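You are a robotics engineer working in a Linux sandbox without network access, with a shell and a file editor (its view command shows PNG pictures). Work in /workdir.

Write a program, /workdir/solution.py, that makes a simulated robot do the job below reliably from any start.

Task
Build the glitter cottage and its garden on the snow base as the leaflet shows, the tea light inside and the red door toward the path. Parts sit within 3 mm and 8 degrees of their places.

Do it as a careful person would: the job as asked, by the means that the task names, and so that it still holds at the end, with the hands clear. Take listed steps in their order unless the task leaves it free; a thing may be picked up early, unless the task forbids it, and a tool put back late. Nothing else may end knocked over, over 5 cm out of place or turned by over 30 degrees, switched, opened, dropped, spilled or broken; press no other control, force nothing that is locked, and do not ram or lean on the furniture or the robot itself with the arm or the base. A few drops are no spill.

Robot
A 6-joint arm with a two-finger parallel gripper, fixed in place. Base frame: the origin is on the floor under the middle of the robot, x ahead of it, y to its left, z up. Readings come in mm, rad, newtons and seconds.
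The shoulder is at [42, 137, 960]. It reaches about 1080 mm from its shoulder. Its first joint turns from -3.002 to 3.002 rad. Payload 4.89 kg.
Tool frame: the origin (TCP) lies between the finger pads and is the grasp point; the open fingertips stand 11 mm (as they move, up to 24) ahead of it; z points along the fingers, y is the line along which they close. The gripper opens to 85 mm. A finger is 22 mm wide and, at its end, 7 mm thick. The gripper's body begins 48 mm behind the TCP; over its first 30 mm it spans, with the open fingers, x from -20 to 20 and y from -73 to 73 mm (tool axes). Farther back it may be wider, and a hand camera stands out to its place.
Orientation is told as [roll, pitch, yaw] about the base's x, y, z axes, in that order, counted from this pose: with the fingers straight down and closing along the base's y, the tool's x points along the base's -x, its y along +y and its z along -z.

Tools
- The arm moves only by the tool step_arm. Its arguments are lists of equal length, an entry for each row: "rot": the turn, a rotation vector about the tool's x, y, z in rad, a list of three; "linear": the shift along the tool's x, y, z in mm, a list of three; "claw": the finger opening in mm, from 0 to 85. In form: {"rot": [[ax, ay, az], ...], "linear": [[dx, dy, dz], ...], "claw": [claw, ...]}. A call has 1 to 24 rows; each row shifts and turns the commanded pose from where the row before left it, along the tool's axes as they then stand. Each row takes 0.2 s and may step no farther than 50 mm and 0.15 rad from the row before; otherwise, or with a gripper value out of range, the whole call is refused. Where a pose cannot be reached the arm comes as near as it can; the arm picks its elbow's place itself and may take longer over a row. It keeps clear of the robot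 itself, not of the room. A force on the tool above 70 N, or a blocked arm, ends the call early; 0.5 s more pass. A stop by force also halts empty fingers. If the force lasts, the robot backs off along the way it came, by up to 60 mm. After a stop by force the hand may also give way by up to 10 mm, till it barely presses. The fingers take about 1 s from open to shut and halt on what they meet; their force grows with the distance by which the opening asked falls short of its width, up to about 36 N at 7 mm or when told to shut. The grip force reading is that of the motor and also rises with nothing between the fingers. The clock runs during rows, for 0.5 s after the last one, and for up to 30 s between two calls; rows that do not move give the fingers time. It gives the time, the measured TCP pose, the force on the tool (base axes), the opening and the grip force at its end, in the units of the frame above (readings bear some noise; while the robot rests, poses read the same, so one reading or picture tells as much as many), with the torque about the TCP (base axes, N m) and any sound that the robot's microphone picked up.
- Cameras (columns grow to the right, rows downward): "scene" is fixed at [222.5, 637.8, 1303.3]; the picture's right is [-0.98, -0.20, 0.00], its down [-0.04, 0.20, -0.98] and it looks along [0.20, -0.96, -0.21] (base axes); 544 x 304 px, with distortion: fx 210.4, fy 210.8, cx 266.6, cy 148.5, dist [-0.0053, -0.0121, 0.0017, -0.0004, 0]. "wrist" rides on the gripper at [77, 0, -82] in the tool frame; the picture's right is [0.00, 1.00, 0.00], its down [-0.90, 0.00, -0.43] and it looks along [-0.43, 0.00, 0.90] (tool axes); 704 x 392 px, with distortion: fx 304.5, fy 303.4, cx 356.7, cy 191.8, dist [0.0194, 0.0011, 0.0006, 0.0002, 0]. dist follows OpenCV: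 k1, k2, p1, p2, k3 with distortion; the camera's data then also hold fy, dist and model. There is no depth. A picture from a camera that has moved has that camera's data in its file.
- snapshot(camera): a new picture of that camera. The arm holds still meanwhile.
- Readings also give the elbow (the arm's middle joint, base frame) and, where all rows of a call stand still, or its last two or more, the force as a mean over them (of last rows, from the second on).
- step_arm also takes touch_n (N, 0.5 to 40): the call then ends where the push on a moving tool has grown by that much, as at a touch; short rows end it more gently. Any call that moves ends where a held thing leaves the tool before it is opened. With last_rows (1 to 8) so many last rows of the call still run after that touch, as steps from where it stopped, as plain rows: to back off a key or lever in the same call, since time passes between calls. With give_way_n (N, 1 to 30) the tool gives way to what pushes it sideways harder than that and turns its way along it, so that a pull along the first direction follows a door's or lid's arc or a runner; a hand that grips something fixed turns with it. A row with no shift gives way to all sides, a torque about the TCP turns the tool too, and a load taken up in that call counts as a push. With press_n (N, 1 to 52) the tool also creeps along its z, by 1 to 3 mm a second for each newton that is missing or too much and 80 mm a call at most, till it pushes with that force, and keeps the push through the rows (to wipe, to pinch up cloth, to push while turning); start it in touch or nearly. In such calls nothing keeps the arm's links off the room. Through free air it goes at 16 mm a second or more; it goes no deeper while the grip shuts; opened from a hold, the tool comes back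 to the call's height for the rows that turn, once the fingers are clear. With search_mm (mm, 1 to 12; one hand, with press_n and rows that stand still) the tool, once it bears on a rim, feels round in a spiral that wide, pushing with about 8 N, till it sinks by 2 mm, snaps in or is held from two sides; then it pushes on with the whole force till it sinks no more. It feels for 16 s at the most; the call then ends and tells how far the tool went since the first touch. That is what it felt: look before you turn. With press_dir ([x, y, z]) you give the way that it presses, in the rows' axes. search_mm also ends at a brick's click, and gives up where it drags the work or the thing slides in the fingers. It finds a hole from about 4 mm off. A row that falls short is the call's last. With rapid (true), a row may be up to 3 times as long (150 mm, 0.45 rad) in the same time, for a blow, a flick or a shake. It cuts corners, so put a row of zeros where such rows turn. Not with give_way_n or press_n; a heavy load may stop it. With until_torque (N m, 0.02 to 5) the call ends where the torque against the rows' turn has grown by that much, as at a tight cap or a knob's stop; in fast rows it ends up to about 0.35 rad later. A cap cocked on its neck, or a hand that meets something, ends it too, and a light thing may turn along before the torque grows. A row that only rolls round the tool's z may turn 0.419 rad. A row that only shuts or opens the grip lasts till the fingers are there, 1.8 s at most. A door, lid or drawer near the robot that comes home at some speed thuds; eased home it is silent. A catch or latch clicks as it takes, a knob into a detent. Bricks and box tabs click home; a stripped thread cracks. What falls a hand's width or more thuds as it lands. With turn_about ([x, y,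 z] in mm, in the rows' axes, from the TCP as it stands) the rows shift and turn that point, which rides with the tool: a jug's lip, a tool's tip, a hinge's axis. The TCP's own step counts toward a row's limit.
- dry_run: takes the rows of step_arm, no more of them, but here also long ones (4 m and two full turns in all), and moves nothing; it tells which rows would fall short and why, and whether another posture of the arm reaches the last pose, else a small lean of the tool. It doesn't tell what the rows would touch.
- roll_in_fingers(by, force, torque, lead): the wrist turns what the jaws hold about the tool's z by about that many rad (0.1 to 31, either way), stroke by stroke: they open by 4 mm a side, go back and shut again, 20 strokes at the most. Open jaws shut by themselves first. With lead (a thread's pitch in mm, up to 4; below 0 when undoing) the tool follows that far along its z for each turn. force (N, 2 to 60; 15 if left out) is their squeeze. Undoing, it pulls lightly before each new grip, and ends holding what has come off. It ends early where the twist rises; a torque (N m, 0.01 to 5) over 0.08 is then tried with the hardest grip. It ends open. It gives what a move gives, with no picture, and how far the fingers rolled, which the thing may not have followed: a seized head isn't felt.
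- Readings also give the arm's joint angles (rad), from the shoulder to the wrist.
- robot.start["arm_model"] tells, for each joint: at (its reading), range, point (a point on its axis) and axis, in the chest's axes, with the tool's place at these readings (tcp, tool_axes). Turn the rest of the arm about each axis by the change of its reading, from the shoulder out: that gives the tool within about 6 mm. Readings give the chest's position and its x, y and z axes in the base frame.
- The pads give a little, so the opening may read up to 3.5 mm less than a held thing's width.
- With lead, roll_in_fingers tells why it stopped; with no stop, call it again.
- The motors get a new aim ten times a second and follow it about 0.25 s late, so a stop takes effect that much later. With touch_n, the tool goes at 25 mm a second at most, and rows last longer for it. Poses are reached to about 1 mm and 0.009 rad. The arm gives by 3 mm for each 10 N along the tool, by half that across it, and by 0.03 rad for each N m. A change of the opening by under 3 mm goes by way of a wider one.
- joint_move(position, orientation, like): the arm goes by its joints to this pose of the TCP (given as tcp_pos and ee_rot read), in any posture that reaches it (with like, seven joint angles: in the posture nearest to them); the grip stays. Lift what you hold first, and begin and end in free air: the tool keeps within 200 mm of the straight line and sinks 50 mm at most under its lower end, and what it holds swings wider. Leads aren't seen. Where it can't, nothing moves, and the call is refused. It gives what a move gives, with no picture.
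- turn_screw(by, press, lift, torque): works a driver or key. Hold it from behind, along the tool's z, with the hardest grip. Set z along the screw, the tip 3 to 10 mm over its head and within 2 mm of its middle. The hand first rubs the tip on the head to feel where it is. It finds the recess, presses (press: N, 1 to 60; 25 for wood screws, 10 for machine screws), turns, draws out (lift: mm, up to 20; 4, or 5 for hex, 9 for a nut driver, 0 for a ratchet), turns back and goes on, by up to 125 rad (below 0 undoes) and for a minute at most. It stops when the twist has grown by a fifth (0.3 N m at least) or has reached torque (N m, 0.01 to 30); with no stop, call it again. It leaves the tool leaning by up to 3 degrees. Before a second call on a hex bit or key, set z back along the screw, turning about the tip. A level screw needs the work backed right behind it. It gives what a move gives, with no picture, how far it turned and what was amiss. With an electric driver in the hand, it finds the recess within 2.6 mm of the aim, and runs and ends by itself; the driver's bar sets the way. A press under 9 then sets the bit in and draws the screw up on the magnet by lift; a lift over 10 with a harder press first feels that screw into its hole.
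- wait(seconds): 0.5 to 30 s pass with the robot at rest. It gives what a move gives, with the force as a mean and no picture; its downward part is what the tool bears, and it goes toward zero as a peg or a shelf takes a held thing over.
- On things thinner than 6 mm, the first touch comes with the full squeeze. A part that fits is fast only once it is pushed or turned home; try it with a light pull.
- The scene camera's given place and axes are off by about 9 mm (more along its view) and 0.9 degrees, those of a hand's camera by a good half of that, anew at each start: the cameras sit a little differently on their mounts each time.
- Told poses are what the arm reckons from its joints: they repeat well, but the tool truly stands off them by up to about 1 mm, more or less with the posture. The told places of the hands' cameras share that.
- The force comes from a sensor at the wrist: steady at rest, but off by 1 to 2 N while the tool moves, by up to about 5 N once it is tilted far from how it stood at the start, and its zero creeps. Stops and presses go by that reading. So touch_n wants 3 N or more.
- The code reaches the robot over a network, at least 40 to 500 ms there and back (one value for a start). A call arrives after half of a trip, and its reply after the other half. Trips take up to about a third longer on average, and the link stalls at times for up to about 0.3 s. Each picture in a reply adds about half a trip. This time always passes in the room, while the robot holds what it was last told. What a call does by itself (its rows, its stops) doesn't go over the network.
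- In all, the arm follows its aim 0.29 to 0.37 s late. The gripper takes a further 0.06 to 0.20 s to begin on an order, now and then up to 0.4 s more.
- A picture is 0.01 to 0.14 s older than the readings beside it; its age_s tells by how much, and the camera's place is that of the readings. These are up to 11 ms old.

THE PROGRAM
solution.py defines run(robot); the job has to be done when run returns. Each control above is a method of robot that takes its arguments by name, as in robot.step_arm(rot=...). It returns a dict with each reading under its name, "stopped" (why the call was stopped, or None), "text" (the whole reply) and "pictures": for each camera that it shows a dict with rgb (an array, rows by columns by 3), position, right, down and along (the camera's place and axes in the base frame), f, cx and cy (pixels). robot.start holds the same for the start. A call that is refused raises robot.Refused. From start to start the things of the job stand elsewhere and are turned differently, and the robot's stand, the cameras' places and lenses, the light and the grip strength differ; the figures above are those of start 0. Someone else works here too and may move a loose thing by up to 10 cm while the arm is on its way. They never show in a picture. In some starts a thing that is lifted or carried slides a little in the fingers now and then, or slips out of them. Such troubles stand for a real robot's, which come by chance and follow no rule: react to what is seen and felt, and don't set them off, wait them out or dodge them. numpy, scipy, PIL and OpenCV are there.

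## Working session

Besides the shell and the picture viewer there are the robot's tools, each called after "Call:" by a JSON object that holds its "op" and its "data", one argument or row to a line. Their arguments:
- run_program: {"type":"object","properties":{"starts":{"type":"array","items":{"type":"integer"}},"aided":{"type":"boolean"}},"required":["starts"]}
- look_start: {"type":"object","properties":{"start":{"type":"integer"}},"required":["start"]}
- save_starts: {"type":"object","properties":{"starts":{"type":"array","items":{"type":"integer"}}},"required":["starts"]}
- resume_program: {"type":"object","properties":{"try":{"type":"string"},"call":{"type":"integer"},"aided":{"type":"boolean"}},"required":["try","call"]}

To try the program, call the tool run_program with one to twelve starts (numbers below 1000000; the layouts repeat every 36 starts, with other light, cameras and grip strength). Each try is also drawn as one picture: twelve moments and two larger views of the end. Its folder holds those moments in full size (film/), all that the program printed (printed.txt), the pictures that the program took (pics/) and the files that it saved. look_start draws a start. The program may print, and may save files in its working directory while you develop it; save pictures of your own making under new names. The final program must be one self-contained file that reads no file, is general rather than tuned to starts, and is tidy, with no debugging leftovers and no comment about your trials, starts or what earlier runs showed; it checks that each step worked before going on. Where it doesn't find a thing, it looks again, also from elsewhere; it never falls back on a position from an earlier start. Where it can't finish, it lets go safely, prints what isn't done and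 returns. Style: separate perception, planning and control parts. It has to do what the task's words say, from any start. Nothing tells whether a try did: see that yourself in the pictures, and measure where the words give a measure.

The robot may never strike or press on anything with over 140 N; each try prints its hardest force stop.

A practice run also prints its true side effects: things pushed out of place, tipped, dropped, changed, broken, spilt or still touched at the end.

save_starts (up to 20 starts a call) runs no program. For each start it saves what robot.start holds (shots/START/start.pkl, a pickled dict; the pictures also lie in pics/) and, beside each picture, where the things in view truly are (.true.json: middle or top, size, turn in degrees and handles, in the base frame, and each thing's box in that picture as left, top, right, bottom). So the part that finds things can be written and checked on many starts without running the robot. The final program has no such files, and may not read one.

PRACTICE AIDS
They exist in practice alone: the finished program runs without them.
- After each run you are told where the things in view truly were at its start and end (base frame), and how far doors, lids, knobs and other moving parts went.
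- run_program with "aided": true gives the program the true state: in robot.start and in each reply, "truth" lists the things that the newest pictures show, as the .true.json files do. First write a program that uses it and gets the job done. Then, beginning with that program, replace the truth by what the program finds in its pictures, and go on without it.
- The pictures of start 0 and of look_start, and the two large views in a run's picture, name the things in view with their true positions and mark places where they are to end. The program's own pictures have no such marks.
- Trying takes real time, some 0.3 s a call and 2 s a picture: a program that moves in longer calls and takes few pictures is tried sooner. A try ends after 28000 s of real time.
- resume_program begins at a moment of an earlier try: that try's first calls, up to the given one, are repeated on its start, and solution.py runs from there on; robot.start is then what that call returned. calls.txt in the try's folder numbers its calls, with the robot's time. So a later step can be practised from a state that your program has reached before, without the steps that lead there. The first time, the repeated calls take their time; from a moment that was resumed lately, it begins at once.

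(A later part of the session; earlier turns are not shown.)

```bash
cd /workdir && cat src/35_search.py src/40_scene.py
```

```text
# =============================================================================
# Perception: finding things
# =============================================================================

def evidence(tones, colour):
    """Above zero for tones of this colour, near zero for other things, below for the bare table."""
    if colour == "table":
        return likeness(tones, "table") - 0.5
    return likeness(tones, colour) - 0.6 * likeness(tones, "table") - 0.25


def agreement(thing, views, others, colours=None):
    """Mean evidence over the visible skin of a thing (or its parts of these colours), and that area in pixels."""
    points, normals, names = thing.solid.skin
    chosen = np.isin(names, colours) if colours else names != "shade"
    if not chosen.any():
        return 0.0, 0.0
    points, normals, names = apply(thing.pose, points[chosen]), normals[chosen] @ thing.pose[:3, :3].T, names[chosen]
    others = [other for other in others if other is not thing]
    total = area = 0.0
    for view in views:
        pixels, clear = in_sight(view, points)
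        rays, distance = unit(points - view.eye), norm(points - view.eye)
        clear &= (normals * rays).sum(1) < -0.1
        clear[clear] = cast([thing] + others, view.eye, rays[clear])[0] > distance[clear] - 0.5
        weights = -(normals * rays).sum(1) * (view.focal[0] / distance) ** 2 * thing.solid.skin_area
        tones = view.read(view.tones, pixels[None])[0]
        for name in set(names[clear]):
            pick = clear & (names == name)
            total += weights[pick] @ evidence(tones[pick], name)
        area += weights[clear].sum()
    return total / max(area, 1.0), area


def silhouette(view, things):
    """Mask of what these things cover."""
    mask = np.zeros(view.light.shape[:2], np.uint8)
    for thing in things:
        for piece in thing.solid.pieces:
            local = apply(inverse(view.pose) @ thing.pose, piece.corners)
            if local[:, 2].min() > 5:
                cv2.fillConvexPoly(mask, cv2.convexHull(view.lens(local).round().astype(np.int32)), 1)
    return mask > 0


class Search:
    """Finds things on the table by laying their coloured skin over maps of it made from several views."""

    STEP = 2.5

    def __init__(self, views, table):
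        self.views, self.table = views, table
        self.axes = [np.arange(-half - 30, half + 30, self.STEP) for half in table.half]
        self.grid = np.stack(np.meshgrid(*self.axes, [0.0], indexing="ij"), -1)[:, :, 0]
        self.pixels = {}
        self.open = [self.table_mask(view) & ~view.fingers(5) for view in views]
        self.spots = apply(table.pose, self.grid)
        self.free = table.margin(self.spots) > 0

    def table_mask(self, view):
        rows, columns = np.indices(view.light.shape[:2])[:, ::4, ::4]
        rays = view.rays(np.c_[columns.ravel(), rows.ravel()] + 1.5)
        ground = view.eye + rays * ((self.table.height - view.eye[2]) / np.minimum(rays[:, 2:], -1e-3))
        mask = (self.table.margin(ground) > 8).reshape(rows.shape)
        return cv2.resize(mask.astype(np.uint8), view.size, interpolation=cv2.INTER_NEAREST) > 0

    def explain(self, things):
        """What these things cover no longer speaks for or against any other."""
        for view, mask in zip(self.views, self.open):
            mask &= ~ndimage.binary_dilation(silhouette(view, things), iterations=2)
        for thing in things:
            local = apply(inverse(thing.pose), self.spots)[..., :2]
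            if lean_of(thing.pose) < 0.2:
                self.free &= ((local < thing.solid.low[:2]) | (local > thing.solid.high[:2])).any(-1)

    def layer(self, maps, height):
        """The views' evidence, summed, for each spot of the table at this height above it."""
        if height not in self.pixels:
            points = apply(self.table.pose, self.grid + UP * height)
            self.pixels[height] = [view.project(points).astype(np.float32) for view in self.views]
        return sum(cv2.remap(image, pixels, None, cv2.INTER_LINEAR) for image, pixels in zip(maps, self.pixels[height]))

    def template(self, things, count):
        """Skin points of things that are posed about the origin, with weights, and a rim of bare table."""
        points, weights, colours = [], [], []
        for thing in things:
            skin, normals, names = thing.solid.skin
            upward = normals @ thing.pose[2, :3]
            keep = (upward > -0.3) & (names != "shade")
            points.append(apply(thing.pose, skin[keep]))
            weights.append((0.4 + upward[keep]) * thing.solid.skin_area)
            colours.append(names[keep])
        points, weights, colours = map(np.concatenate, (points, weights, colours))
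        for name in set(colours):
            weights[colours == name] /= weights[colours == name].sum() ** 0.4
        pick = np.searchsorted(np.cumsum(weights), (np.arange(count) + 0.5) / count * weights.sum())
        around = np.array([heading(angle)[:2] for angle in np.linspace(0, 2 * np.pi, 16, endpoint=False)])
        hull = ConvexHull((points[:, None, :2] + 9 * around).reshape(-1, 2))
        outline = hull.points[np.r_[hull.vertices, hull.vertices[0]]]
        along = np.r_[0, np.cumsum(norm(np.diff(outline, axis=0)))]
        stations = np.linspace(0, along[-1], count // 3, endpoint=False)
        rim = np.c_[np.interp(stations, along, outline[:, 0]), np.interp(stations, along, outline[:, 1]), 0 * stations]
        return np.vstack([points[pick], rim]), np.r_[colours[pick], ["table"] * len(rim)]

    def candidates(self, things, yaws=(0.0,), count=150):
        """Yields poses on the table for things that are posed about the origin, the likeliest first."""
        points, colours = self.template(things, count)
        maps = {name: [np.float32(evidence(view.tones, name) * mask) for view, mask in zip(self.views, self.open)]
                for name in set(colours)}
        border = int(norm(points[:, :2]).max() / self.STEP) + 2
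        keys = [(name, 4 * round(height / 4)) for name, height in zip(colours, points[:, 2])]
        layers = {key: np.pad(self.layer(maps[key[0]], key[1]), border) for key in set(keys)}
        rows, columns = self.free.shape
        scores = np.zeros((len(yaws), rows, columns), np.float32)
        for score, yaw in zip(scores, yaws):
            offsets = border + np.round(points @ turn(UP * (yaw - self.table.yaw)).T / self.STEP).astype(int)
            for key, (row, column, _) in zip(keys, offsets):
                score += layers[key][row:row + rows, column:column + columns]
        best = np.where(self.free, scores.max(0), -np.inf)
        while best.max() > 0:
            spot = np.unravel_index(best.argmax(), best.shape)
            yield upright(*self.spots[spot], yaws[scores[:, spot[0], spot[1]].argmax()])
            best[norm(self.spots - self.spots[spot]) < 14] = -np.inf


# =============================================================================
# Perception: what is where
# =============================================================================

# How far a thing may be off its known pose: along and around the axes of a pivot.
ROUND_ON_TABLE = (4, 4, 0.4, 0.002, 0.002, 0.001)
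FLAT_ON_TABLE = (4, 4, 0.4, 0.002, 0.002, 0.05)
IN_GROOVE = (4, 1.2, 0.4, 0.03, 0.003, 0.015)
IN_SEAT = (0.5, 0.5, 3, 0.03, 0.03, 0.01)
FALLEN = (4, 4, 0.8, 0.01, 0.01, 0.05)


@dataclass(eq=False)
class Part(Thing):
    """A part of the kit. It is loose, stands in the rack or the base (its holder), or is held."""
    kind: Kind = None
    holder: Thing = None
    seat: Seat = None
    nose_seen: bool = False
    failed_grips: list = field(default_factory=list)

    @property
    def standing(self):
        """Whether it is the right way up, and in a groove or slot if it needs one."""
        return lean_of(self.pose) < 0.2 and (self.holder is not None or not self.kind.flat)

    @property
    def faceless(self):
        """Whether it has a front that has not been seen yet."""
        return self.kind is SNOWMAN and not self.nose_seen

    @property
    def groove(self):
        """The frame of the floor of the rack's groove under it; None if it is not in the rack."""
        if self.holder is None or self.seat:
            return None
        x, y, _ = apply(inverse(self.holder.pose), self.centre)
        return self.holder.pose @ frame((x, min(GROOVES, key=lambda groove: abs(groove - y)), RACK_FLOOR))

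    @property
    def rest(self):
        """The pose at which it is gripped: a plate that leans in a groove comes square between the pads."""
        groove = self.groove
        if groove is None:
            return self.pose
        local = inverse(groove) @ self.pose
        local = frame(rotation=swing(local[:3, 1], [0, np.sign(local[1, 1]), 0])) @ local
        return groove @ shifted(local, [0, -local[1, 3], 0])

    @property
    def play(self):
        """How far it may be off its pose, and the pivot for that."""
        if self.seat:
            return IN_SEAT, self.pose
        if self.holder is not None:
            return IN_GROOVE, self.groove
        if self.standing:
            return ROUND_ON_TABLE if self.kind.round else FLAT_ON_TABLE, self.pose
        return FALLEN, frame(self.centre)


class Grasp:
    """A part in the hand, and how it sits there by the pictures taken since it last slid."""

    SLIDING = (4, 0.6, 4, 0.01, 0.15, 0.01)

    def __init__(self, part, grip, hand):
        self.part, self.grip = part, grip
        self.pivot = frame(apply(inverse(grip.pose), grip.middle))
        self.first = self.anchor = self.offset_of(inverse(hand) @ part.rest) * [1, 0, 1, 0, 1, 0]
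        self.readings = []
        self.jammed = False

    def pose_at(self, offset):
        return self.pivot @ nudge(offset) @ inverse(self.grip.pose @ self.pivot)

    def offset_of(self, pose):
        return as_six(inverse(self.pivot) @ pose @ self.grip.pose @ self.pivot)

    @property
    def offset(self):
        return np.median(self.readings, axis=0) if self.readings else self.anchor

    @property
    def pose(self):
        """The part's pose in the tool frame."""
        return self.pose_at(self.offset)

    @property
    def actual(self):
        """The grip as it is, rather than as it was meant."""
        return replace(self.grip, pose=inverse(self.pose), middle=apply(inverse(self.pose), self.pivot[:3, 3]))

    @property
    def firm(self):
        """Whether the part has slid too little to need a new grip."""
        slide = self.anchor - self.first
        return norm(slide[:3]) < 7.5 and abs(slide[4]) < 0.15

    def shift_by(self, shift):
        """Notes that the part sits elsewhere by this shift, in the tool frame."""
        self.anchor, self.readings = self.offset + np.r_[shift, 0, 0, 0], []

    def fitted(self, view, others, offset, spread, reach):
        result = fit(self.part.at(view.hand @ self.pose_at(offset)), [view], others, spread, reach, view.hand @ self.pivot)
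        return result.support, self.offset_of(inverse(view.hand) @ result.pose)

    def slide_seen(self, view, others):
        """The offset to which the view shows the part to have slid, or None."""
        if self.part.kind.flat and not self.grip.edgewise:
            pivot = self.actual.middle * [1, 0, 1]
            slide, gain = slide_of_plate(view, self.part.at(view.hand @ self.pose), pivot)
            note("  rim", slide[::2], gain)  #DBG
            return self.offset_of(self.pose @ frame(pivot) @ nudge(slide) @ frame(-pivot)) if gain > 3 else None
        kept = self.fitted(view, others, self.offset, np.array(self.grip.play) / 2, 1)[0]
        down = -view.hand[2, :3] * [1, 0, 1]
        starts = [self.offset + np.r_[drop * down, 0, tilt, 0] for drop in (0, 7, 14, 21) for tilt in (0, 0.25, -0.25)]
        spread = np.maximum(self.SLIDING, self.grip.play)
        support, slid = max((self.fitted(view, others, start, spread, 6) for start in starts[:1 if kept > 0.5 else None]),
                            key=lambda result: result[0])
        moved = norm(apply(self.pose_at(slid), self.part.solid.corners) - apply(self.pose, self.part.solid.corners)).max()
        note("  kept", kept, "slid", support, moved)  #DBG
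        return slid if moved > 1.5 and support > max(kept + 0.12, 0.45) else None

    def measure(self, view, others, clean):
        """Takes in a view, which counts for the pose only if it is clean or shows a slide. Gives the support."""
        slid = self.slide_seen(view, others)
        if slid is not None:
            note("  SLID", (slid - self.first) * [1, 1, 1, 1e3, 1e3, 1e3])  #DBG
            self.anchor, self.readings = slid, []
        support, offset = self.fitted(view, others, self.anchor, self.grip.play, 2)
        note("  held", offset * [1, 1, 1, 1e3, 1e3, 1e3], support)  #DBG
        if clean or not self.readings:
            self.readings.append(offset)
        return support


class Prospect:
    """What a view should show of known things, on a coarse grid of its pixels."""

    STEP = 4

    def __init__(self, view, things, table):
        rows, columns = np.indices(view.light.shape[:2])[:, ::self.STEP, ::self.STEP] + (self.STEP - 1) / 2
        rays = view.rays(np.c_[columns.ravel(), rows.ravel()])
        depth, _, colours = cast(things, view.eye, rays)
        depth = np.minimum(depth, (table.height - view.eye[2]) / np.minimum(rays[:, 2], -1e-3))
        self.view, self.depth, self.colours = view, depth.reshape(rows.shape), colours.reshape(rows.shape)
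        self.points = view.eye + rays.reshape(*rows.shape, 3) * self.depth[..., None]
        self.cell = self.STEP * self.depth / view.focal[0]

    def coarse(self, image):
        return cv2.resize(np.float32(image), self.depth.shape[::-1], interpolation=cv2.INTER_AREA)

    def fine(self, grid):
        return cv2.resize(np.float32(grid), self.view.size, interpolation=cv2.INTER_NEAREST)


class Scene:
    """The table and all that is on it, as last seen."""

    def __init__(self):
        self.table = None
        self.base = Thing("snow base", base_shape())
        self.rack = Thing("rack", rack_shape())
        self.leaflet = Thing("leaflet", leaflet_shape())
        self.parts = [Part(seat.kind.name, seat.kind.solid, kind=seat.kind) for seat in LEAFLET_ORDER]

    def things(self, *but):
        return [thing for thing in [self.base, self.rack, self.leaflet] + self.parts
                if thing.pose is not None and thing not in but]

    def riders(self, holder):
        return [part for part in self.parts if part.holder is holder]

    def move(self, thing, pose):
        """Notes a thing's new pose; what stands on it goes along."""
        for part in self.riders(thing):
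            part.pose = pose @ inverse(thing.pose) @ part.pose
        thing.pose = pose

    def assembly(self, thing, lift=0.0):
        """A thing and its riders, posed about the origin."""
        origin = frame(UP * lift)
        return [thing.at(origin)] + [part.at(origin @ inverse(thing.pose) @ part.pose) for part in self.riders(thing)]

    def fit_at(self, thing, pose, views, spread, reach, pivot=None):
        """Fits a thing from a guessed pose, with its riders along."""
        riders = self.riders(thing)
        others = self.things(thing, *riders) + [part.at(pose @ inverse(thing.pose) @ part.pose) for part in riders]
        return fit(thing.at(pose), views, others, spread, reach, pivot)

    def refit(self, thing, views, reach=6.0):
        """Brings a thing's pose up to date if the views show it near there, and tells whether they do."""
        if isinstance(thing, Part):
            (spread, pivot), least = thing.play, 0.3 if thing.seat else 0.45
        else:
            spread, pivot, least = (2, 2, 0.5, 0.002, 0.002, 0.02), None, 0.6 if thing is self.base else 0.45
        result = self.fit_at(thing, thing.pose, views, spread, reach, pivot)
        note("  refit", thing.name, off(thing.pose, result.pose), result.support, result.amount)  #DBG
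        if result.support > least:
            self.move(thing, result.pose)
        return result.support > least

    def find_base(self, search, rise=0.5):
        """Finds the base, and shifts each view by the little that it takes to show the base just there."""
        base, views = self.base, search.views
        for guess in itertools.islice(search.candidates(self.assembly(base, BASE_HEIGHT), turns(72), 300), 2):
            pose = max((self.fit_at(base, guess @ upright(0, 0, BASE_HEIGHT, yaw), views, (10, 10, rise, 0.002, 0.002, 0.1), 10)
                        for yaw in turns(2)), key=lambda result: result.support).pose
            fits = [self.fit_at(base, pose, [view], (2, 2, 0.5, 0.002, 0.002, 0.004), 5) for view in views]
            note("base", [round(float(f.support), 2) for f in fits], pose[:3, 3])  #DBG
            if np.average([result.support for result in fits], weights=[result.amount + 1 for result in fits]) > 0.68:
                self.move(base, pose)
                for view, result in zip(views, fits):
                    if result.support > 0.6:
                        view.hand = pose @ inverse(result.pose) @ view.hand
                return True
        return False

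    def base_in(self, view):
        """Where one view shows the bare base, even if the camera's told place is well off."""
        guesses = Search([view], self.table).candidates(self.assembly(self.base, BASE_HEIGHT), [yaw_of(self.base.pose)], 300)
        poses = [self.base.pose] + [raised(guess, BASE_HEIGHT) for guess in itertools.islice(guesses, 1)]
        fits = [fit(self.base.at(pose), [view], [], (10, 10, 10, 0.02, 0.02, 0.05), 14) for pose in poses]
        return max(fits, key=lambda result: result.support).pose

    def find_leaflet(self, search):
        yaws = self.table.yaw + np.linspace(-0.6, 0.6, 25)
        for guess in itertools.islice(search.candidates([self.leaflet.at(np.eye(4))], yaws), 1):
            self.leaflet.pose = self.fit_at(self.leaflet, guess, search.views, (8, 8, 1, 0.002, 0.004, 0.05), 12).pose
            note("leaflet", self.leaflet.pose[:3, 3], agreement(self.leaflet, search.views, self.things()))  #DBG
            return agreement(self.leaflet, search.views, self.things())[0] > 0.2
        return False

    def find_rack(self, search):
        """The rack's rails look alike, so of its likely places the one counts that also explains its plates."""
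        rack, views = self.rack, search.views
        yaws = turns(36, np.pi) + self.table.yaw - np.pi
        guess = next(search.candidates([rack.at(np.eye(4))], yaws), None)
        if guess is None:
            return False
        plates = [part for part in self.parts if part.kind.flat and part.pose is None]
        fits = [fit(rack.at(guess @ frame((0, slip, 0))), views[:3], self.things(rack), FLAT_ON_TABLE, 6)
                for slip in range(-24, 25, 8)]
        tried, best = [], (0.5, None, None)
        for result in sorted(fits, key=lambda result: -result.support):
            if len(tried) < 3 and all(gap_between(result.pose, pose)[0] > 3 for pose in tried):
                tried.append(result.pose)
                rack.pose = result.pose
                merit = self.find_plates(views)
                result = fit(rack, views[:3], self.things(), FLAT_ON_TABLE, 2)
                note("rack", result.pose[:2, 3], result.support, merit)  #DBG
                if result.support + merit > best[0]:
                    best = result.support + merit, result.pose, [part.pose for part in plates]
                for part in plates:
                    part.pose = part.holder = None
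        rack.pose = best[1]
        for part, pose in zip(plates, best[2] or ()):
            part.pose, part.holder = pose, None if pose is None else rack
        return rack.pose is not None

    def find_plates(self, views):
        """Tells which plate stands in which groove of the rack; gives the sum of their supports."""
        total = 0.0
        for groove in GROOVES:
            place = self.rack.pose @ frame((0, groove, RACK_FLOOR))
            missing = {part.kind: part for part in self.parts if part.kind.flat and part.pose is None}
            guesses = [(part, place @ upright(0, 0, 0, yaw))
                       for part in missing.values() for yaw in turns(2 // part.kind.alike)]
            merits = [np.prod(agreement(part.at(pose), views, self.things()))
                      + 4 * np.prod(agreement(part.at(pose), views, self.things(), ["red", "pane"]))
                      for part, pose in guesses]
            if guesses and max(merits) > 0:
                part, pose = guesses[np.argmax(merits)]
                result = self.fit_at(part, pose, views, IN_GROOVE, 5)
                if result.support > 0.45:
                    part.pose, part.holder = result.pose, self.rack
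                    total += result.support
        return total

    def find_loose(self, part, search):
        best, floor = None, 0.75
        for guess in itertools.islice(search.candidates([part.at(np.eye(4))], [0] if part.kind.round else turns(24, np.pi)), 4):
            result = self.fit_at(part, guess, search.views, ROUND_ON_TABLE if part.kind.round else FLAT_ON_TABLE, 5)
            match, area = agreement(part.at(result.pose), search.views, self.things())
            merit = result.support + min(match, 0.3)
            note("  loose", part.name, result.pose[:2, 3], result.support, match, area)  #DBG
            if merit > floor and match > 0.05 and area > 100:
                best, floor = result.pose, merit
            if floor > 1.05:
                break
        part.pose = best

    def find_all(self, views, held=None):
        """Finds everything afresh, but for what is held. Tells whether the large things were all there."""
        for part in self.parts:
            if not part.seat and part is not held:
                part.pose, part.holder, part.nose_seen = None, None, False
        whole = self.find_base(Search(views, self.table))
        search = Search(views, self.table)
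        search.explain([self.base] + self.riders(self.base))
        for thing, find in ((self.leaflet, self.find_leaflet), (self.rack, self.find_rack)):
            whole &= find(search)
            if thing.pose is not None:
                search.explain([thing] + self.riders(thing))
        for kind in (ROOF, TEA_LIGHT, SNOWMAN, CREAM_TREE, GREEN_TREE, LANTERN):
            for part in self.parts:
                if part.kind is kind and part.pose is None:
                    self.find_loose(part, search)
                    search.explain([part] if part.pose is not None else [])
        if self.rack.pose is not None:
            self.table.learn_walls(self.rack, self.things(self.leaflet, held))
        return whole

    def changed(self, view):
        """Whether, near the hand, the view shows something on the bare table, or bare table in a thing's stead."""
        prospect = Prospect(view, self.things(), self.table)
        points, bare = prospect.points, prospect.colours == "table"
        green = likeness(prospect.coarse(view.tones), "table")
        odd = np.where(bare, (ndimage.distance_transform_edt(bare) * prospect.cell > 10) & (green < 0.1),
                       (ndimage.distance_transform_edt(~bare) * prospect.cell > 7) & (green > 0.6))
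        odd &= (norm((points - view.hand[:3, 3])[..., :2]) < 140) & (self.table.margin(points) > 25)
        odd &= (self.leaflet.solid.distance(apply(inverse(self.leaflet.pose), points)) > 30)
        odd = ndimage.binary_opening(odd & (prospect.coarse(view.fingers(12)) == 0), np.ones((2, 2)))
        note("  odd", (prospect.cell[odd] ** 2).sum())  #DBG
        return (prospect.cell[odd] ** 2).sum() > 150

    def find_nose(self, snowman, views):
        """Turns the snowman's pose to where the pictures show its nose; tells how sure that is."""
        yaws = turns(120)
        nose = np.array([(0, -reach, 37) for reach in (11.5, 12.5, 13.5, 14.5)])
        points = np.vstack([apply(snowman.pose @ upright(0, 0, 0, yaw), nose) for yaw in yaws])
        score = np.zeros(len(points))
        for view in views:
            pixels, clear = in_sight(view, points)
            distance = norm(points - view.eye)
            depth, _, colour = cast(self.things(), view.eye, unit(points - view.eye))
            clear &= (depth > distance) | (colour == "carrot")
            tones = view.read(view.tones, pixels[None])[0]
            score += clear * (likeness(tones, "carrot") - 0.1) * (view.focal[0] / distance) ** 2
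        score = ndimage.gaussian_filter1d(score.reshape(len(yaws), -1).mean(1), 1.5, mode="wrap")
        snowman.pose = snowman.pose @ upright(0, 0, 0, yaws[score.argmax()])
        note("nose", np.degrees(yaw_of(snowman.pose)), score.max())  #DBG
        return score.max()
```

```bash
cd /workdir && cat src/50_kin.py src/55_plan.py src/60_task.py
```

```text
# =============================================================================
# Planning
# =============================================================================

class Kinematics:
    """Closed-form kinematics of the six-joint arm, elbow up, from the robot's own model."""

    def __init__(self, start):
        model = start["arm_model"]
        points = np.array(model["point"]) + start["chest position"]
        lateral = heading(model["at"][0] + np.pi / 2)
        flat = points - np.outer((points - points[0]) @ lateral, lateral)
        self.origin = points[0]
        self.upper_arm = norm(flat[3] - flat[1])
        self.forearm = norm(flat[4] - flat[3])
        self.wrist_link = norm(flat[6] - flat[5] - np.array(model["axis"][6]) * (
            (flat[6] - flat[5]) @ model["axis"][6]))
        self.tool_length = (np.array(model["tcp"]) - model["point"][5]) @ model["axis"][6]
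        self.side_offset = (points[5] - points[0]) @ lateral
        self.limits = np.array(model["range"])[[0, 1, 3, 4, 5, 6]]

    def solve(self, poses):
        """For a stack of tool poses: joint angles, spare reach, and points along the arm."""
        poses = np.asarray(poses).reshape(-1, 4, 4)
        tool_x, tool_z = poses[:, :3, 0], poses[:, :3, 2]
        centre = poses[:, :3, 3] - self.tool_length * tool_z - self.origin
        radius = np.maximum(norm(centre[:, :2]), self.side_offset + 1)
        pan = np.arctan2(centre[:, 1], centre[:, 0]) - np.arcsin(self.side_offset / radius)
        radial = np.stack([np.cos(pan), np.sin(pan), 0 * pan], 1)
        lateral = np.cross(UP, radial)
        link = unit(np.cross(tool_z, lateral))
        wrist = centre - self.wrist_link * link - self.side_offset * lateral
        out, up = (wrist * radial).sum(1), wrist[:, 2]
        span = np.hypot(out, up)
        a, b = self.upper_arm, self.forearm
        bend = np.arccos(np.clip((span ** 2 - a * a - b * b) / (2 * a * b), -1, 1))
        lift = np.arctan2(out, up) - np.arctan2(b * np.sin(bend), a + b * np.cos(bend))
        pitch = lift + bend + np.arctan2(link[:, 2], (link * radial).sum(1))
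        swing = np.arccos(np.clip((tool_z * lateral).sum(1), -1, 1))
        roll = np.arctan2((tool_x * np.cross(link, tool_z)).sum(1), -(tool_x * link).sum(1))
        joints = np.stack([pan, lift, bend, pitch, swing, roll], 1)
        elbow = a * (np.sin(lift)[:, None] * radial + np.cos(lift)[:, None] * UP)
        links = dict(elbow=elbow + self.origin, wrist=wrist + self.origin, centre=centre + self.origin,
                     lateral=lateral, link=link)
        return joints, a + b - span, links

    def rotation(self, joints):
        pan, lift, bend, pitch, swing, roll = joints
        return (turn(UP * pan) @ turn([0, lift + bend - pitch, 0]) @ turn([np.pi / 2 - swing, 0, 0])
                @ FINGERS_DOWN @ turn(UP * roll))

    def reachable(self, poses, spare=6.0):
        joints, reach, _ = self.solve(poses)
        inside = (joints > self.limits[:, 0] + 0.06) & (joints < self.limits[:, 1] - 0.06)
        return inside.all(1) & (reach > spare)

    def sweep(self, a, b, step=40.0):
        """Poses from just after a up to b that turn the wrist the way its joints allow."""
        (first, last), _, links = self.solve([a, b])
        count = max(norm(b[:3, 3] - a[:3, 3]) / step, norm(np.diff(links["centre"], axis=0))[0] / step,
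                    abs(last - first)[3:].sum() / 0.12, gap_between(a, b)[1] / 0.12, 1)
        poses = []
        for share in np.linspace(0, 1, int(np.ceil(count)) + 1)[1:-1]:
            rotation = self.rotation(first + share * (last - first))
            position = links["centre"].T @ [1 - share, share] + self.tool_length * rotation[:, 2]
            position[2] = a[2, 3] + share * (b[2, 3] - a[2, 3])
            poses.append(frame(position, rotation))
        return poses + [b]



class Motion:
    """Chooses viewpoints and ways that the arm can reach and that keep clear of everything."""

    AMPLE = 25.0
    FLAT_GAIN = 4.0     # the heights of the table, the base and the rack are so much surer than other places

    def __init__(self, kinematics, scene):
        self.kinematics, self.scene = kinematics, scene

    def arm_spheres(self, poses):
        """Centres of spheres of 50 mm radius that cover the wrist and the forearm."""
        links = self.kinematics.solve(poses)[2]
        centre, wrist, elbow, tool = links["centre"], links["wrist"], links["elbow"], poses[:, :3, 2]
        corner = centre - self.kinematics.wrist_link * links["link"]
        return np.stack([centre + 60 * tool, centre, centre - 25 * tool, (centre + corner) / 2, corner,
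                         corner - 25 * links["link"], (corner + wrist) / 2, wrist, wrist - 8 * links["lateral"]]
                        + [wrist + share * (elbow - wrist) for share in (0.15, 0.3, 0.5, 0.75, 1)], 1)

    def room(self, poses, bodies, obstacles):
        """For each pose of the hand, how near the arm and the bodies on it (solid, pose in hand) come to anything."""
        poses = np.asarray(poses).reshape(-1, 4, 4)
        spheres = self.arm_spheres(poses)
        room = np.minimum(self.AMPLE, self.scene.table.wall_room(spheres).min(1) - 50)
        for thing in obstacles:
            near = norm(spheres - thing.centre) < thing.solid.radius + 50 + self.AMPLE
            if near.any():
                np.minimum.at(room, near.nonzero()[0], thing.solid.distance(apply(inverse(thing.pose), spheres[near])) - 50)
        for solid, place in bodies:
            placed = poses @ place
            corners = solid.corners @ placed[:, :3, :3].transpose(0, 2, 1) + placed[:, None, :3, 3]
            room = np.minimum(room, self.scene.table.wall_room(corners).min(1))
            room = np.minimum(room, self.FLAT_GAIN * (corners[..., 2].min(1) - self.scene.table.height))
            low, high = corners.min(1) - self.AMPLE, corners.max(1) + self.AMPLE
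            for thing in obstacles:
                probes, back = apply(thing.pose, thing.solid.probes), inverse(thing.pose)
                gain = self.FLAT_GAIN if thing.solid in (self.scene.base.solid, self.scene.rack.solid) else 1
                near = (low < probes.max(0)).all(1) & (high > probes.min(0)).all(1) & (room > 0)
                for index in near.nonzero()[0]:
                    inside = probes[((probes > low[index]) & (probes < high[index])).all(1)]
                    gap = min(solid.distance(apply(inverse(placed[index]), inside)).min(initial=self.AMPLE),
                              thing.solid.distance(apply(back, corners[index])).min())
                    room[index] = min(room[index], gain * gap)
        return room

    def bodies(self, opening, held=None):
        """The hand, and the held part as (part, its pose in the hand)."""
        return [(hand_shape(round(opening)), np.eye(4))] + ([(held[0].solid, held[1])] if held else [])

    def passable(self, poses, bodies, obstacles, margin):
        if not self.kinematics.reachable(poses, 3).all():
            return False
        turning = abs(np.diff(self.kinematics.solve(poses)[0], axis=0))
        return turning.max(initial=0) < 1 and self.room(poses, bodies, obstacles).min() > margin

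    def exits(self, pose, bodies, obstacles, level):
        """Yields ways from a pose up to where the hand and its load are above a level."""
        lowest = min(apply(pose @ place, solid.corners)[:, 2].min() for solid, place in bodies)
        needed = max(0.0, level - lowest)
        margin = np.clip(self.room(pose, bodies, obstacles)[0] - 2, 0.5, 8)
        inward = unit((self.kinematics.origin - pose[:3, 3]) * [1, 1, 0])
        middle = unit((self.scene.table.point(-1.3, 0) - pose[:3, 3]) * [1, 1, 0])
        pulls = [0 * UP] + [way * length for length in (30, 70, 130, 220) for way in (inward, middle)]
        for extra, pull in itertools.product((0, 70), pulls):
            for share in (0.7, 0.35, 0.0) if pull.any() and needed else (0.0,):
                bend, end = raised(pose, share * needed), shifted(pose, UP * (needed + extra) + pull)
                way = [pose] + (line_of_poses(pose, bend, 20) if share else []) + line_of_poses(bend, end, 20)
                if self.passable(way[1:], bodies, obstacles, margin):
                    yield way
                    break

    def route_above(self, level, start, goal, bodies, obstacles, tries, margin):
        """Poses that lead up from the start, across above a level, and down to the goal; or None."""
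        outs, ins = (self.exits(pose, bodies, obstacles, level) for pose in (start, goal))
        ways_out, ways_in = [], []
        for _ in range(tries):
            ways_out += itertools.islice(outs, 1)
            ways_in += itertools.islice(ins, 1)
            pairs = [(out, back) for out in ways_out[-1:] for back in ways_in] + [
                (out, back) for out in ways_out[:-1] for back in ways_in[-1:]]
            for out, back in pairs:
                least = min(margin, self.room([out[-1], back[-1]], bodies, obstacles).min() - 1)
                crossings = [line_of_poses(out[-1], back[-1], 30)] * (len(bodies) > 1) + [self.kinematics.sweep(out[-1], back[-1])]
                for crossing in crossings:
                    if self.passable(crossing, bodies, obstacles, least):
                        return out[1:] + out[-1:] + crossing + back[::-1]
        return None

    def route(self, start, goal, opening, held=None):
        """Poses that lead from start to goal: over the top of everything, or with a load as low as is safe."""
        bodies, obstacles = self.bodies(opening, held), self.scene.things(*([held[0]] if held else []))
        height = self.scene.table.height
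        top = 22 + max((part.corners[:, 2].max() for part in obstacles if isinstance(part, Part)), default=height + 105)
        for level in [level for level in (height + 48, height + 88) if held and level < top] + [top]:
            route = self.route_above(level, start, goal, bodies, obstacles, *((14, 15) if level == top else (1, 20)))
            if route:
                return route
        raise Trouble("no clear way for the arm")

    def viewpoints(self, target, distances, tilts, mount, opening=WIDE_OPEN, held=None, headroom=0.0):
        """Reachable, clear poses of the hand from which the camera looks at a target."""
        poses = []
        for distance, tilt, azimuth, roll in itertools.product(distances, tilts, turns(12), turns(8)):
            sight = heading(azimuth + self.scene.table.yaw) * np.sin(tilt) - UP * np.cos(tilt)
            rotation = turn(sight * roll) @ hand_rotation(azimuth + self.scene.table.yaw, tilt - CAMERA_SLANT)
            if rotation[2, 2] < -0.62:
                poses.append(frame(target - sight * distance - rotation @ mount[:3, 3], rotation))
        poses = np.array(poses)
        poses = poses[self.comfortable(poses, 15)]
        bodies = self.bodies(opening, held)
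        lowest = np.min([(poses @ place)[:, 2, :3] @ solid.corners.T + (poses @ place)[:, 2, 3:]
                         for solid, place in bodies[:1]], axis=(0, 2))
        poses = poses[lowest > self.scene.table.height + headroom]
        return poses[self.room(poses, bodies, self.scene.things(*([held[0]] if held else []))) >= self.AMPLE]

    def overlook(self, eye, target, mount):
        """The hand's pose with the camera at eye, or as near to it as the arm gets, looking at the target."""
        for _ in range(30):
            sight = target - eye
            yaw = self.scene.table.yaw + np.clip(wrap(np.arctan2(sight[1], sight[0]) - self.scene.table.yaw), -0.6, 0.6)
            rotation = hand_rotation(yaw, np.arctan2(sight @ heading(yaw), -sight[2]) - CAMERA_SLANT)
            pose = frame(eye - rotation @ mount[:3, 3], rotation)
            if self.comfortable(pose, 15)[0]:
                break
            eye = eye + 15 * unit((self.kinematics.origin - eye) * [1, 1, 0.3])
        return pose

    def comfortable(self, poses, spare=5.0):
        """Whether poses are reached with something to spare in every joint."""
        joints = self.kinematics.solve(poses)[0]
        return self.kinematics.reachable(poses, spare) & (abs(joints[:, 5]) < 2.85) & (abs(joints[:, 4] - np.pi / 2) < 1.1)

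    def strain(self, hands, shape, rises, obstacles, spare=5.0):
        """For poses of the hand, and the ways up from them: a cost for tight reach and room; inf where it fails."""
        hands = np.asarray(hands)
        lifted = [hands.copy() for _ in rises]
        cost = np.zeros(len(hands))
        for poses, rise in zip(lifted, rises):
            poses[:, :3, 3] += rise * way_up(hands)
            cost[~self.comfortable(poses, spare)] = np.inf
        for poses in lifted:
            live = np.isfinite(cost)
            if live.any():
                room = self.room(poses[live], [(shape, np.eye(4))], obstacles)
                reach = self.kinematics.solve(poses[live])[1]
                cost[live] = np.maximum(cost[live], np.where(room > 2, 8 / np.maximum(room, 1) + 3 / reach, np.inf))
        return cost


@dataclass(eq=False)
class Place:
    """A pose at which a part can be taken or let go."""
    pose: np.ndarray
    alike: int = 1          # in how many turns about its own z the part may be put here
    depth: float = 0.0      # how far it goes down in guides
    holder: Thing = None
    seat: Seat = None
    after: "Place" = None   # where it tips to when let go
    cost: float = 0.0
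    strains: dict = field(default_factory=dict)


@dataclass
class Transfer:
    """A part, how it is gripped, and the place and the pose that it is taken to."""
    part: Part
    grip: Grip
    place: Place
    goal: np.ndarray
    cost: float


def overhead(solid, pose, grip):
    """How far above a grip the fingertips are clear of the thing."""
    return max(45.0, apply(pose, solid.corners)[:, 2].max() - apply(pose, grip.middle)[2] + 17)


def resting(solid, rotation, spot):
    """The pose with this rotation in which a solid's middle is over a spot and its lowest corner as high."""
    corners = solid.corners @ rotation.T
    return frame(spot - np.r_[(rotation @ solid.centre)[:2], corners[:, 2].min()], rotation)


class Errand:
    """Plans the transfers of one part among given obstacles."""

    def __init__(self, motion, part, obstacles, spare=5.0):
        self.motion, self.scene, self.spare = motion, motion.scene, spare
        self.part, self.kind, self.obstacles = part, part.kind, obstacles

    def strain(self, place, row):
        """What each grip of a row costs at a place."""
        grip = row[0]
        if grip not in place.strains:
            top = max(overhead(self.kind.solid, place.pose, grip), place.depth + 30)
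            place.strains[grip] = self.motion.strain([place.pose @ turn.pose for turn in row], hand_shape(
                grip.ajar, round(grip.width)), (0, 20, top), self.obstacles, self.spare)
        return place.strains[grip]

    def along(self, row, taking, place):
        """The cheapest transfer to a place by a grip of this row, each of which costs so much to take."""
        steps = np.arange(0, len(row), len(row) // place.alike)
        costs = taking[:, None] + self.strain(place, row)[(np.arange(len(row))[:, None] + steps) % len(row)]
        index, step = np.unravel_index(costs.argmin(), costs.shape)
        goal = spun(place.pose, turns(len(row))[steps[step]])
        return Transfer(self.part, row[index], place, goal, costs.min() + place.cost)

    def between(self, source, place):
        """The cheapest transfer from one place to another, or None."""
        best, ceiling = None, np.inf
        for row in self.kind.rows:
            costs = np.array([grip.cost + 2 * self.part.failed_grips.count(grip) for grip in row])
            if costs.min() + place.cost + 0.7 < ceiling and (row[0].precise or not place.seat):
                costs += self.strain(source, row)
                if np.isfinite(costs).any():
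                    transfer = self.along(row, costs, place)
                    if transfer.cost < ceiling:
                        best, ceiling = transfer, transfer.cost
        return best

    def seat_place(self, seat):
        base = self.scene.base
        return Place(base.pose @ seat.pose, self.kind.alike, seat.depth, base, seat)

    def spots(self, avoid=(), count=8):
        """Roomy spots on the table that the arm reaches with ease, the best first, each with a cost."""
        table = self.scene.table
        spots = np.array([table.point(*shares) for shares in itertools.product(np.linspace(-1, 1, 27), np.linspace(-1, 1, 37))])
        room = np.min([thing.solid.distance(apply(inverse(thing.pose), spots + UP * rise)) - 50 * (thing in avoid)
                       for thing in self.obstacles + list(avoid) for rise in (6, 22)], axis=0)
        room = np.minimum(room - norm((self.kind.solid.high - self.kind.solid.low)[:2]) / 2, 1.5 * (table.margin(spots) - 50))
        far = norm((spots - self.motion.kinematics.origin)[:, :2])
        costs = np.where(room > 8, 25 / np.clip(room, 8, 80), np.inf) + (
            np.maximum(far - 820, 0) + np.maximum(520 - far, 0) + np.maximum(170 - table.wall_room(spots), 0)) / 100
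        costs += norm(spots - self.part.centre) / 1500
        for _ in range(count):
            best = costs.argmin()
            if np.isfinite(costs[best]):
                yield spots[best], costs[best]
                costs[norm(spots - spots[best]) < 55] = np.inf

    def stops(self, avoid=()):
        """Places on the way to a seat, in three tiers: upright, half way up, and lying as the part lies now."""
        kind, solid, rack = self.kind, self.kind.solid, self.scene.rack
        spots, tiers = list(self.spots(avoid)), ([], [], [])
        if kind.flat:
            for groove, tier in itertools.product(GROOVES if rack.pose is not None else (), (0, 1)):
                corner_first = turn([0, tier * np.pi / 2 + 0.04, 0])
                pose = rack.pose @ resting(solid, corner_first, np.array([0, groove, RACK_FLOOR]))
                if self.part.at(raised(pose, 10)).gap([thing for thing in self.obstacles if thing is not rack], 10) > 6:
                    tiers[tier].append(Place(pose, 2, RACK_GROOVE_DEPTH, rack))
        else:
            for spot, cost in spots:
                standing = Place(upright(*spot, yaw_of(self.scene.base.pose)), kind.sides, cost=cost)
                tiers[0].append(standing)
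                tiers[1].extend(Place(resting(solid, turn(UP * yaw) @ turn([0, 0.5, 0]), spot), kind.sides,
                                      after=standing, cost=cost) for yaw in turns(8) if kind in (TEA_LIGHT, ROOF))
        rotation = self.part.pose[:3, :3]
        axis = 1 if kind.flat else np.argmax(abs(rotation[2]))
        level = swing(rotation[:, axis] * np.sign(rotation[2, axis]), UP) @ rotation
        if not self.part.standing:
            tiers[2].extend(Place(resting(solid, turn(UP * yaw) @ level, spot), cost=cost)
                            for spot, cost in spots[:3] for yaw in turns(8))
        return tiers

    def direct(self, seat):
        """The transfer straight to the seat, or None."""
        ready = self.part.standing and not self.part.faceless
        return self.between(Place(self.part.rest), self.seat_place(seat)) if ready else None

    def staged(self, seat):
        """The first of several transfers that end at the seat, or None."""
        here, goal, tiers = Place(self.part.rest), self.seat_place(seat), self.stops()

        @lru_cache(maxsize=None)
        def leads_on(place, tier):
            return bool(self.between(place.after or place, goal)) or any(
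                self.between(place.after or place, stop) and leads_on(stop, lower)
                for lower in range(tier) for stop in tiers[lower])

        for tier, stops in enumerate(tiers):
            for transfer in sorted(filter(None, (self.between(here, stop) for stop in stops)), key=lambda t: t.cost):
                if leads_on(transfer.place, tier):
                    return transfer
        return None

    def aside(self, avoid):
        """A transfer to anywhere away from these things, or None."""
        here = Place(self.part.rest)
        for stops in self.stops(avoid):
            transfers = list(filter(None, (self.between(here, stop) for stop in stops)))
            if transfers:
                return min(transfers, key=lambda transfer: transfer.cost)
        return None

    def held(self, grip, seat=None):
        """A transfer of the part as it is held: to the seat if one is given, else to any stop; or None."""
        row = [grip.spun(yaw) for yaw in turns(self.kind.sides)]
        taking = np.where(np.arange(len(row)) == 0, 0, np.inf)
        anyhow = (Place(resting(self.kind.solid, turn(UP * yaw) @ self.part.pose[:3, :3], spot))
                  for spot, _ in self.spots() for yaw in turns(8))
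        places = [self.seat_place(seat)] if seat else itertools.chain(*self.stops(), anyhow)
        return next((transfer for transfer in (self.along(row, taking, place) for place in places)
                     if np.isfinite(transfer.cost)), None)


@dataclass
class Slide:
    """The base or the rack, how it is gripped, and the pose that it is slid to."""
    thing: Thing
    grip: Grip
    goal: np.ndarray
    blockers: list


class Planner:
    """Chooses what to move next, and where to."""

    def __init__(self, motion):
        self.motion, self.scene = motion, motion.scene

    def errand(self, part, *ignored, spare=5.0):
        return Errand(self.motion, part, self.scene.things(part, *ignored), spare)

    def direct(self, parts, seat):
        return min(filter(None, (self.errand(part).direct(seat) for part in parts)), key=lambda t: t.cost, default=None)

    def staged(self, parts, seat):
        return next(filter(None, (self.errand(part).staged(seat) for part in parts)), None)

    def unblocking(self, parts, seat):
        """A transfer that takes a loose neighbour out of the way of a part or its seat, or None."""
        for part in parts:
            ends = [part, part.at(self.scene.base.pose @ seat.pose)]
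            loose = [other for other in self.scene.parts if other.pose is not None and not other.seat and other is not part]
            near = sorted(loose, key=lambda other: other.gap(ends))[:4]
            for count in range(1, len(near) + 1):
                errand = self.errand(part, *near[:count])
                if errand.direct(seat) or errand.staged(seat):
                    return next(filter(None, (self.errand(other).aside(ends) for other in near[:count][::-1])), None)
        return None

    def slide_to(self, thing, goal):
        """How the base or the rack is slid to a goal, once the loose parts in its way are gone; or None."""
        scene, riders = self.scene, self.scene.riders(thing)
        way = [thing.at(pose) for pose in line_of_poses(thing.pose, goal, 12, 0.08)]
        others = scene.things(thing, *riders)
        blockers = [other for other in others if other.gap(way, 10) < min(6.0, other.gap([thing], 10) - 1)]
        if scene.table.margin(goal[:3, 3]) < 65 or any(not isinstance(part, Part) or part.holder for part in blockers):
            return None
        grips = BASE_GRIPS if thing is scene.base else RACK_GRIPS
        costs = np.array([grip.cost for grip in grips])
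        for pose in (thing.pose, goal):
            carried = [part.at(pose @ inverse(thing.pose) @ part.pose) for part in riders]
            costs += self.motion.strain([pose @ grip.pose for grip in grips], hand_shape(grips[0].ajar), (0, 25, 50),
                                        carried + [other for other in others if other not in blockers])
        return Slide(thing, grips[costs.argmin()], goal, blockers) if np.isfinite(costs.min()) else None

    def slide_till(self, thing, home, wanted, distances, yaws, modest):
        """The slide that takes the base or the rack least far from home, so that wanted(its pose) holds; or None."""
        moves = [(distance + 150 * abs(yaw) + 200 * (distance > modest), distance, angle, yaw) for distance in distances
                 for angle in np.linspace(np.pi / 2, 3 * np.pi / 2, 9)[:9 if distance else 1] for yaw in yaws]
        best, ceiling = None, np.inf
        for cost, distance, angle, yaw in sorted(moves):
            goal = spun(shifted(home, distance * heading(self.scene.table.yaw + angle)), yaw)
            slide = cost < ceiling and wanted(goal) and self.slide_to(thing, goal)
            if slide and cost + 50 * len(slide.blockers) < ceiling:
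                best, ceiling = slide, cost + 50 * len(slide.blockers)
        return best

    def seats_in_reach(self, base_pose, spare):
        """Whether, with the base there, the hand gets to each seat once the seats before it are taken."""
        scene = self.scene
        seated = [Part(seat.kind.name, seat.kind.solid, base_pose @ seat.pose, seat.kind) for seat in LEAFLET_ORDER]
        for crowded, (index, seat) in itertools.product((False, True), enumerate(LEAFLET_ORDER)):
            obstacles = [scene.base.at(base_pose), scene.leaflet] + seated[:index] if crowded else []
            errand, place = Errand(self.motion, seated[index], obstacles, spare), Place(seated[index].pose, depth=seat.depth)
            if not any(np.isfinite(errand.strain(place, row)).any() for row in seat.kind.rows if row[0].precise):
                return False
        return True

    def plates_in_reach(self, rack_pose, spare):
        """Whether, with the rack there, the plates that stand in it can go straight to their seats."""
        scene, rack = self.scene, self.scene.rack
        for part in filter(lambda part: part.standing, scene.riders(rack)):
            errand = Errand(self.motion, part, [scene.leaflet], spare)
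            source = Place(rack_pose @ inverse(rack.pose) @ part.rest)
            if not any(errand.between(source, errand.seat_place(seat)) for seat in LEAFLET_ORDER if seat.kind is part.kind):
                return False
        return True

    def base_slide(self, home):
        """A slide that brings all seats within reach; None if they are, or if there is none."""
        base = self.scene.base
        if self.seats_in_reach(base.pose, 9):
            return None
        return self.slide_till(base, home, lambda pose: self.seats_in_reach(pose, 13), (0, 15, 25, 35, 44, 60, 80),
                               np.radians((0, 7, -7, 14, -14, 21, -21)), modest=45)

    def rack_slide(self, home):
        """A slide that brings all plates within reach; None if they are, or if there is none."""
        rack = self.scene.rack
        if self.plates_in_reach(rack.pose, 5):
            return None
        return self.slide_till(rack, home, lambda pose: self.plates_in_reach(pose, 9), range(0, 150, 15),
                               np.radians((0, 8, -8, 16, -16, 25, -25)), modest=100)
```

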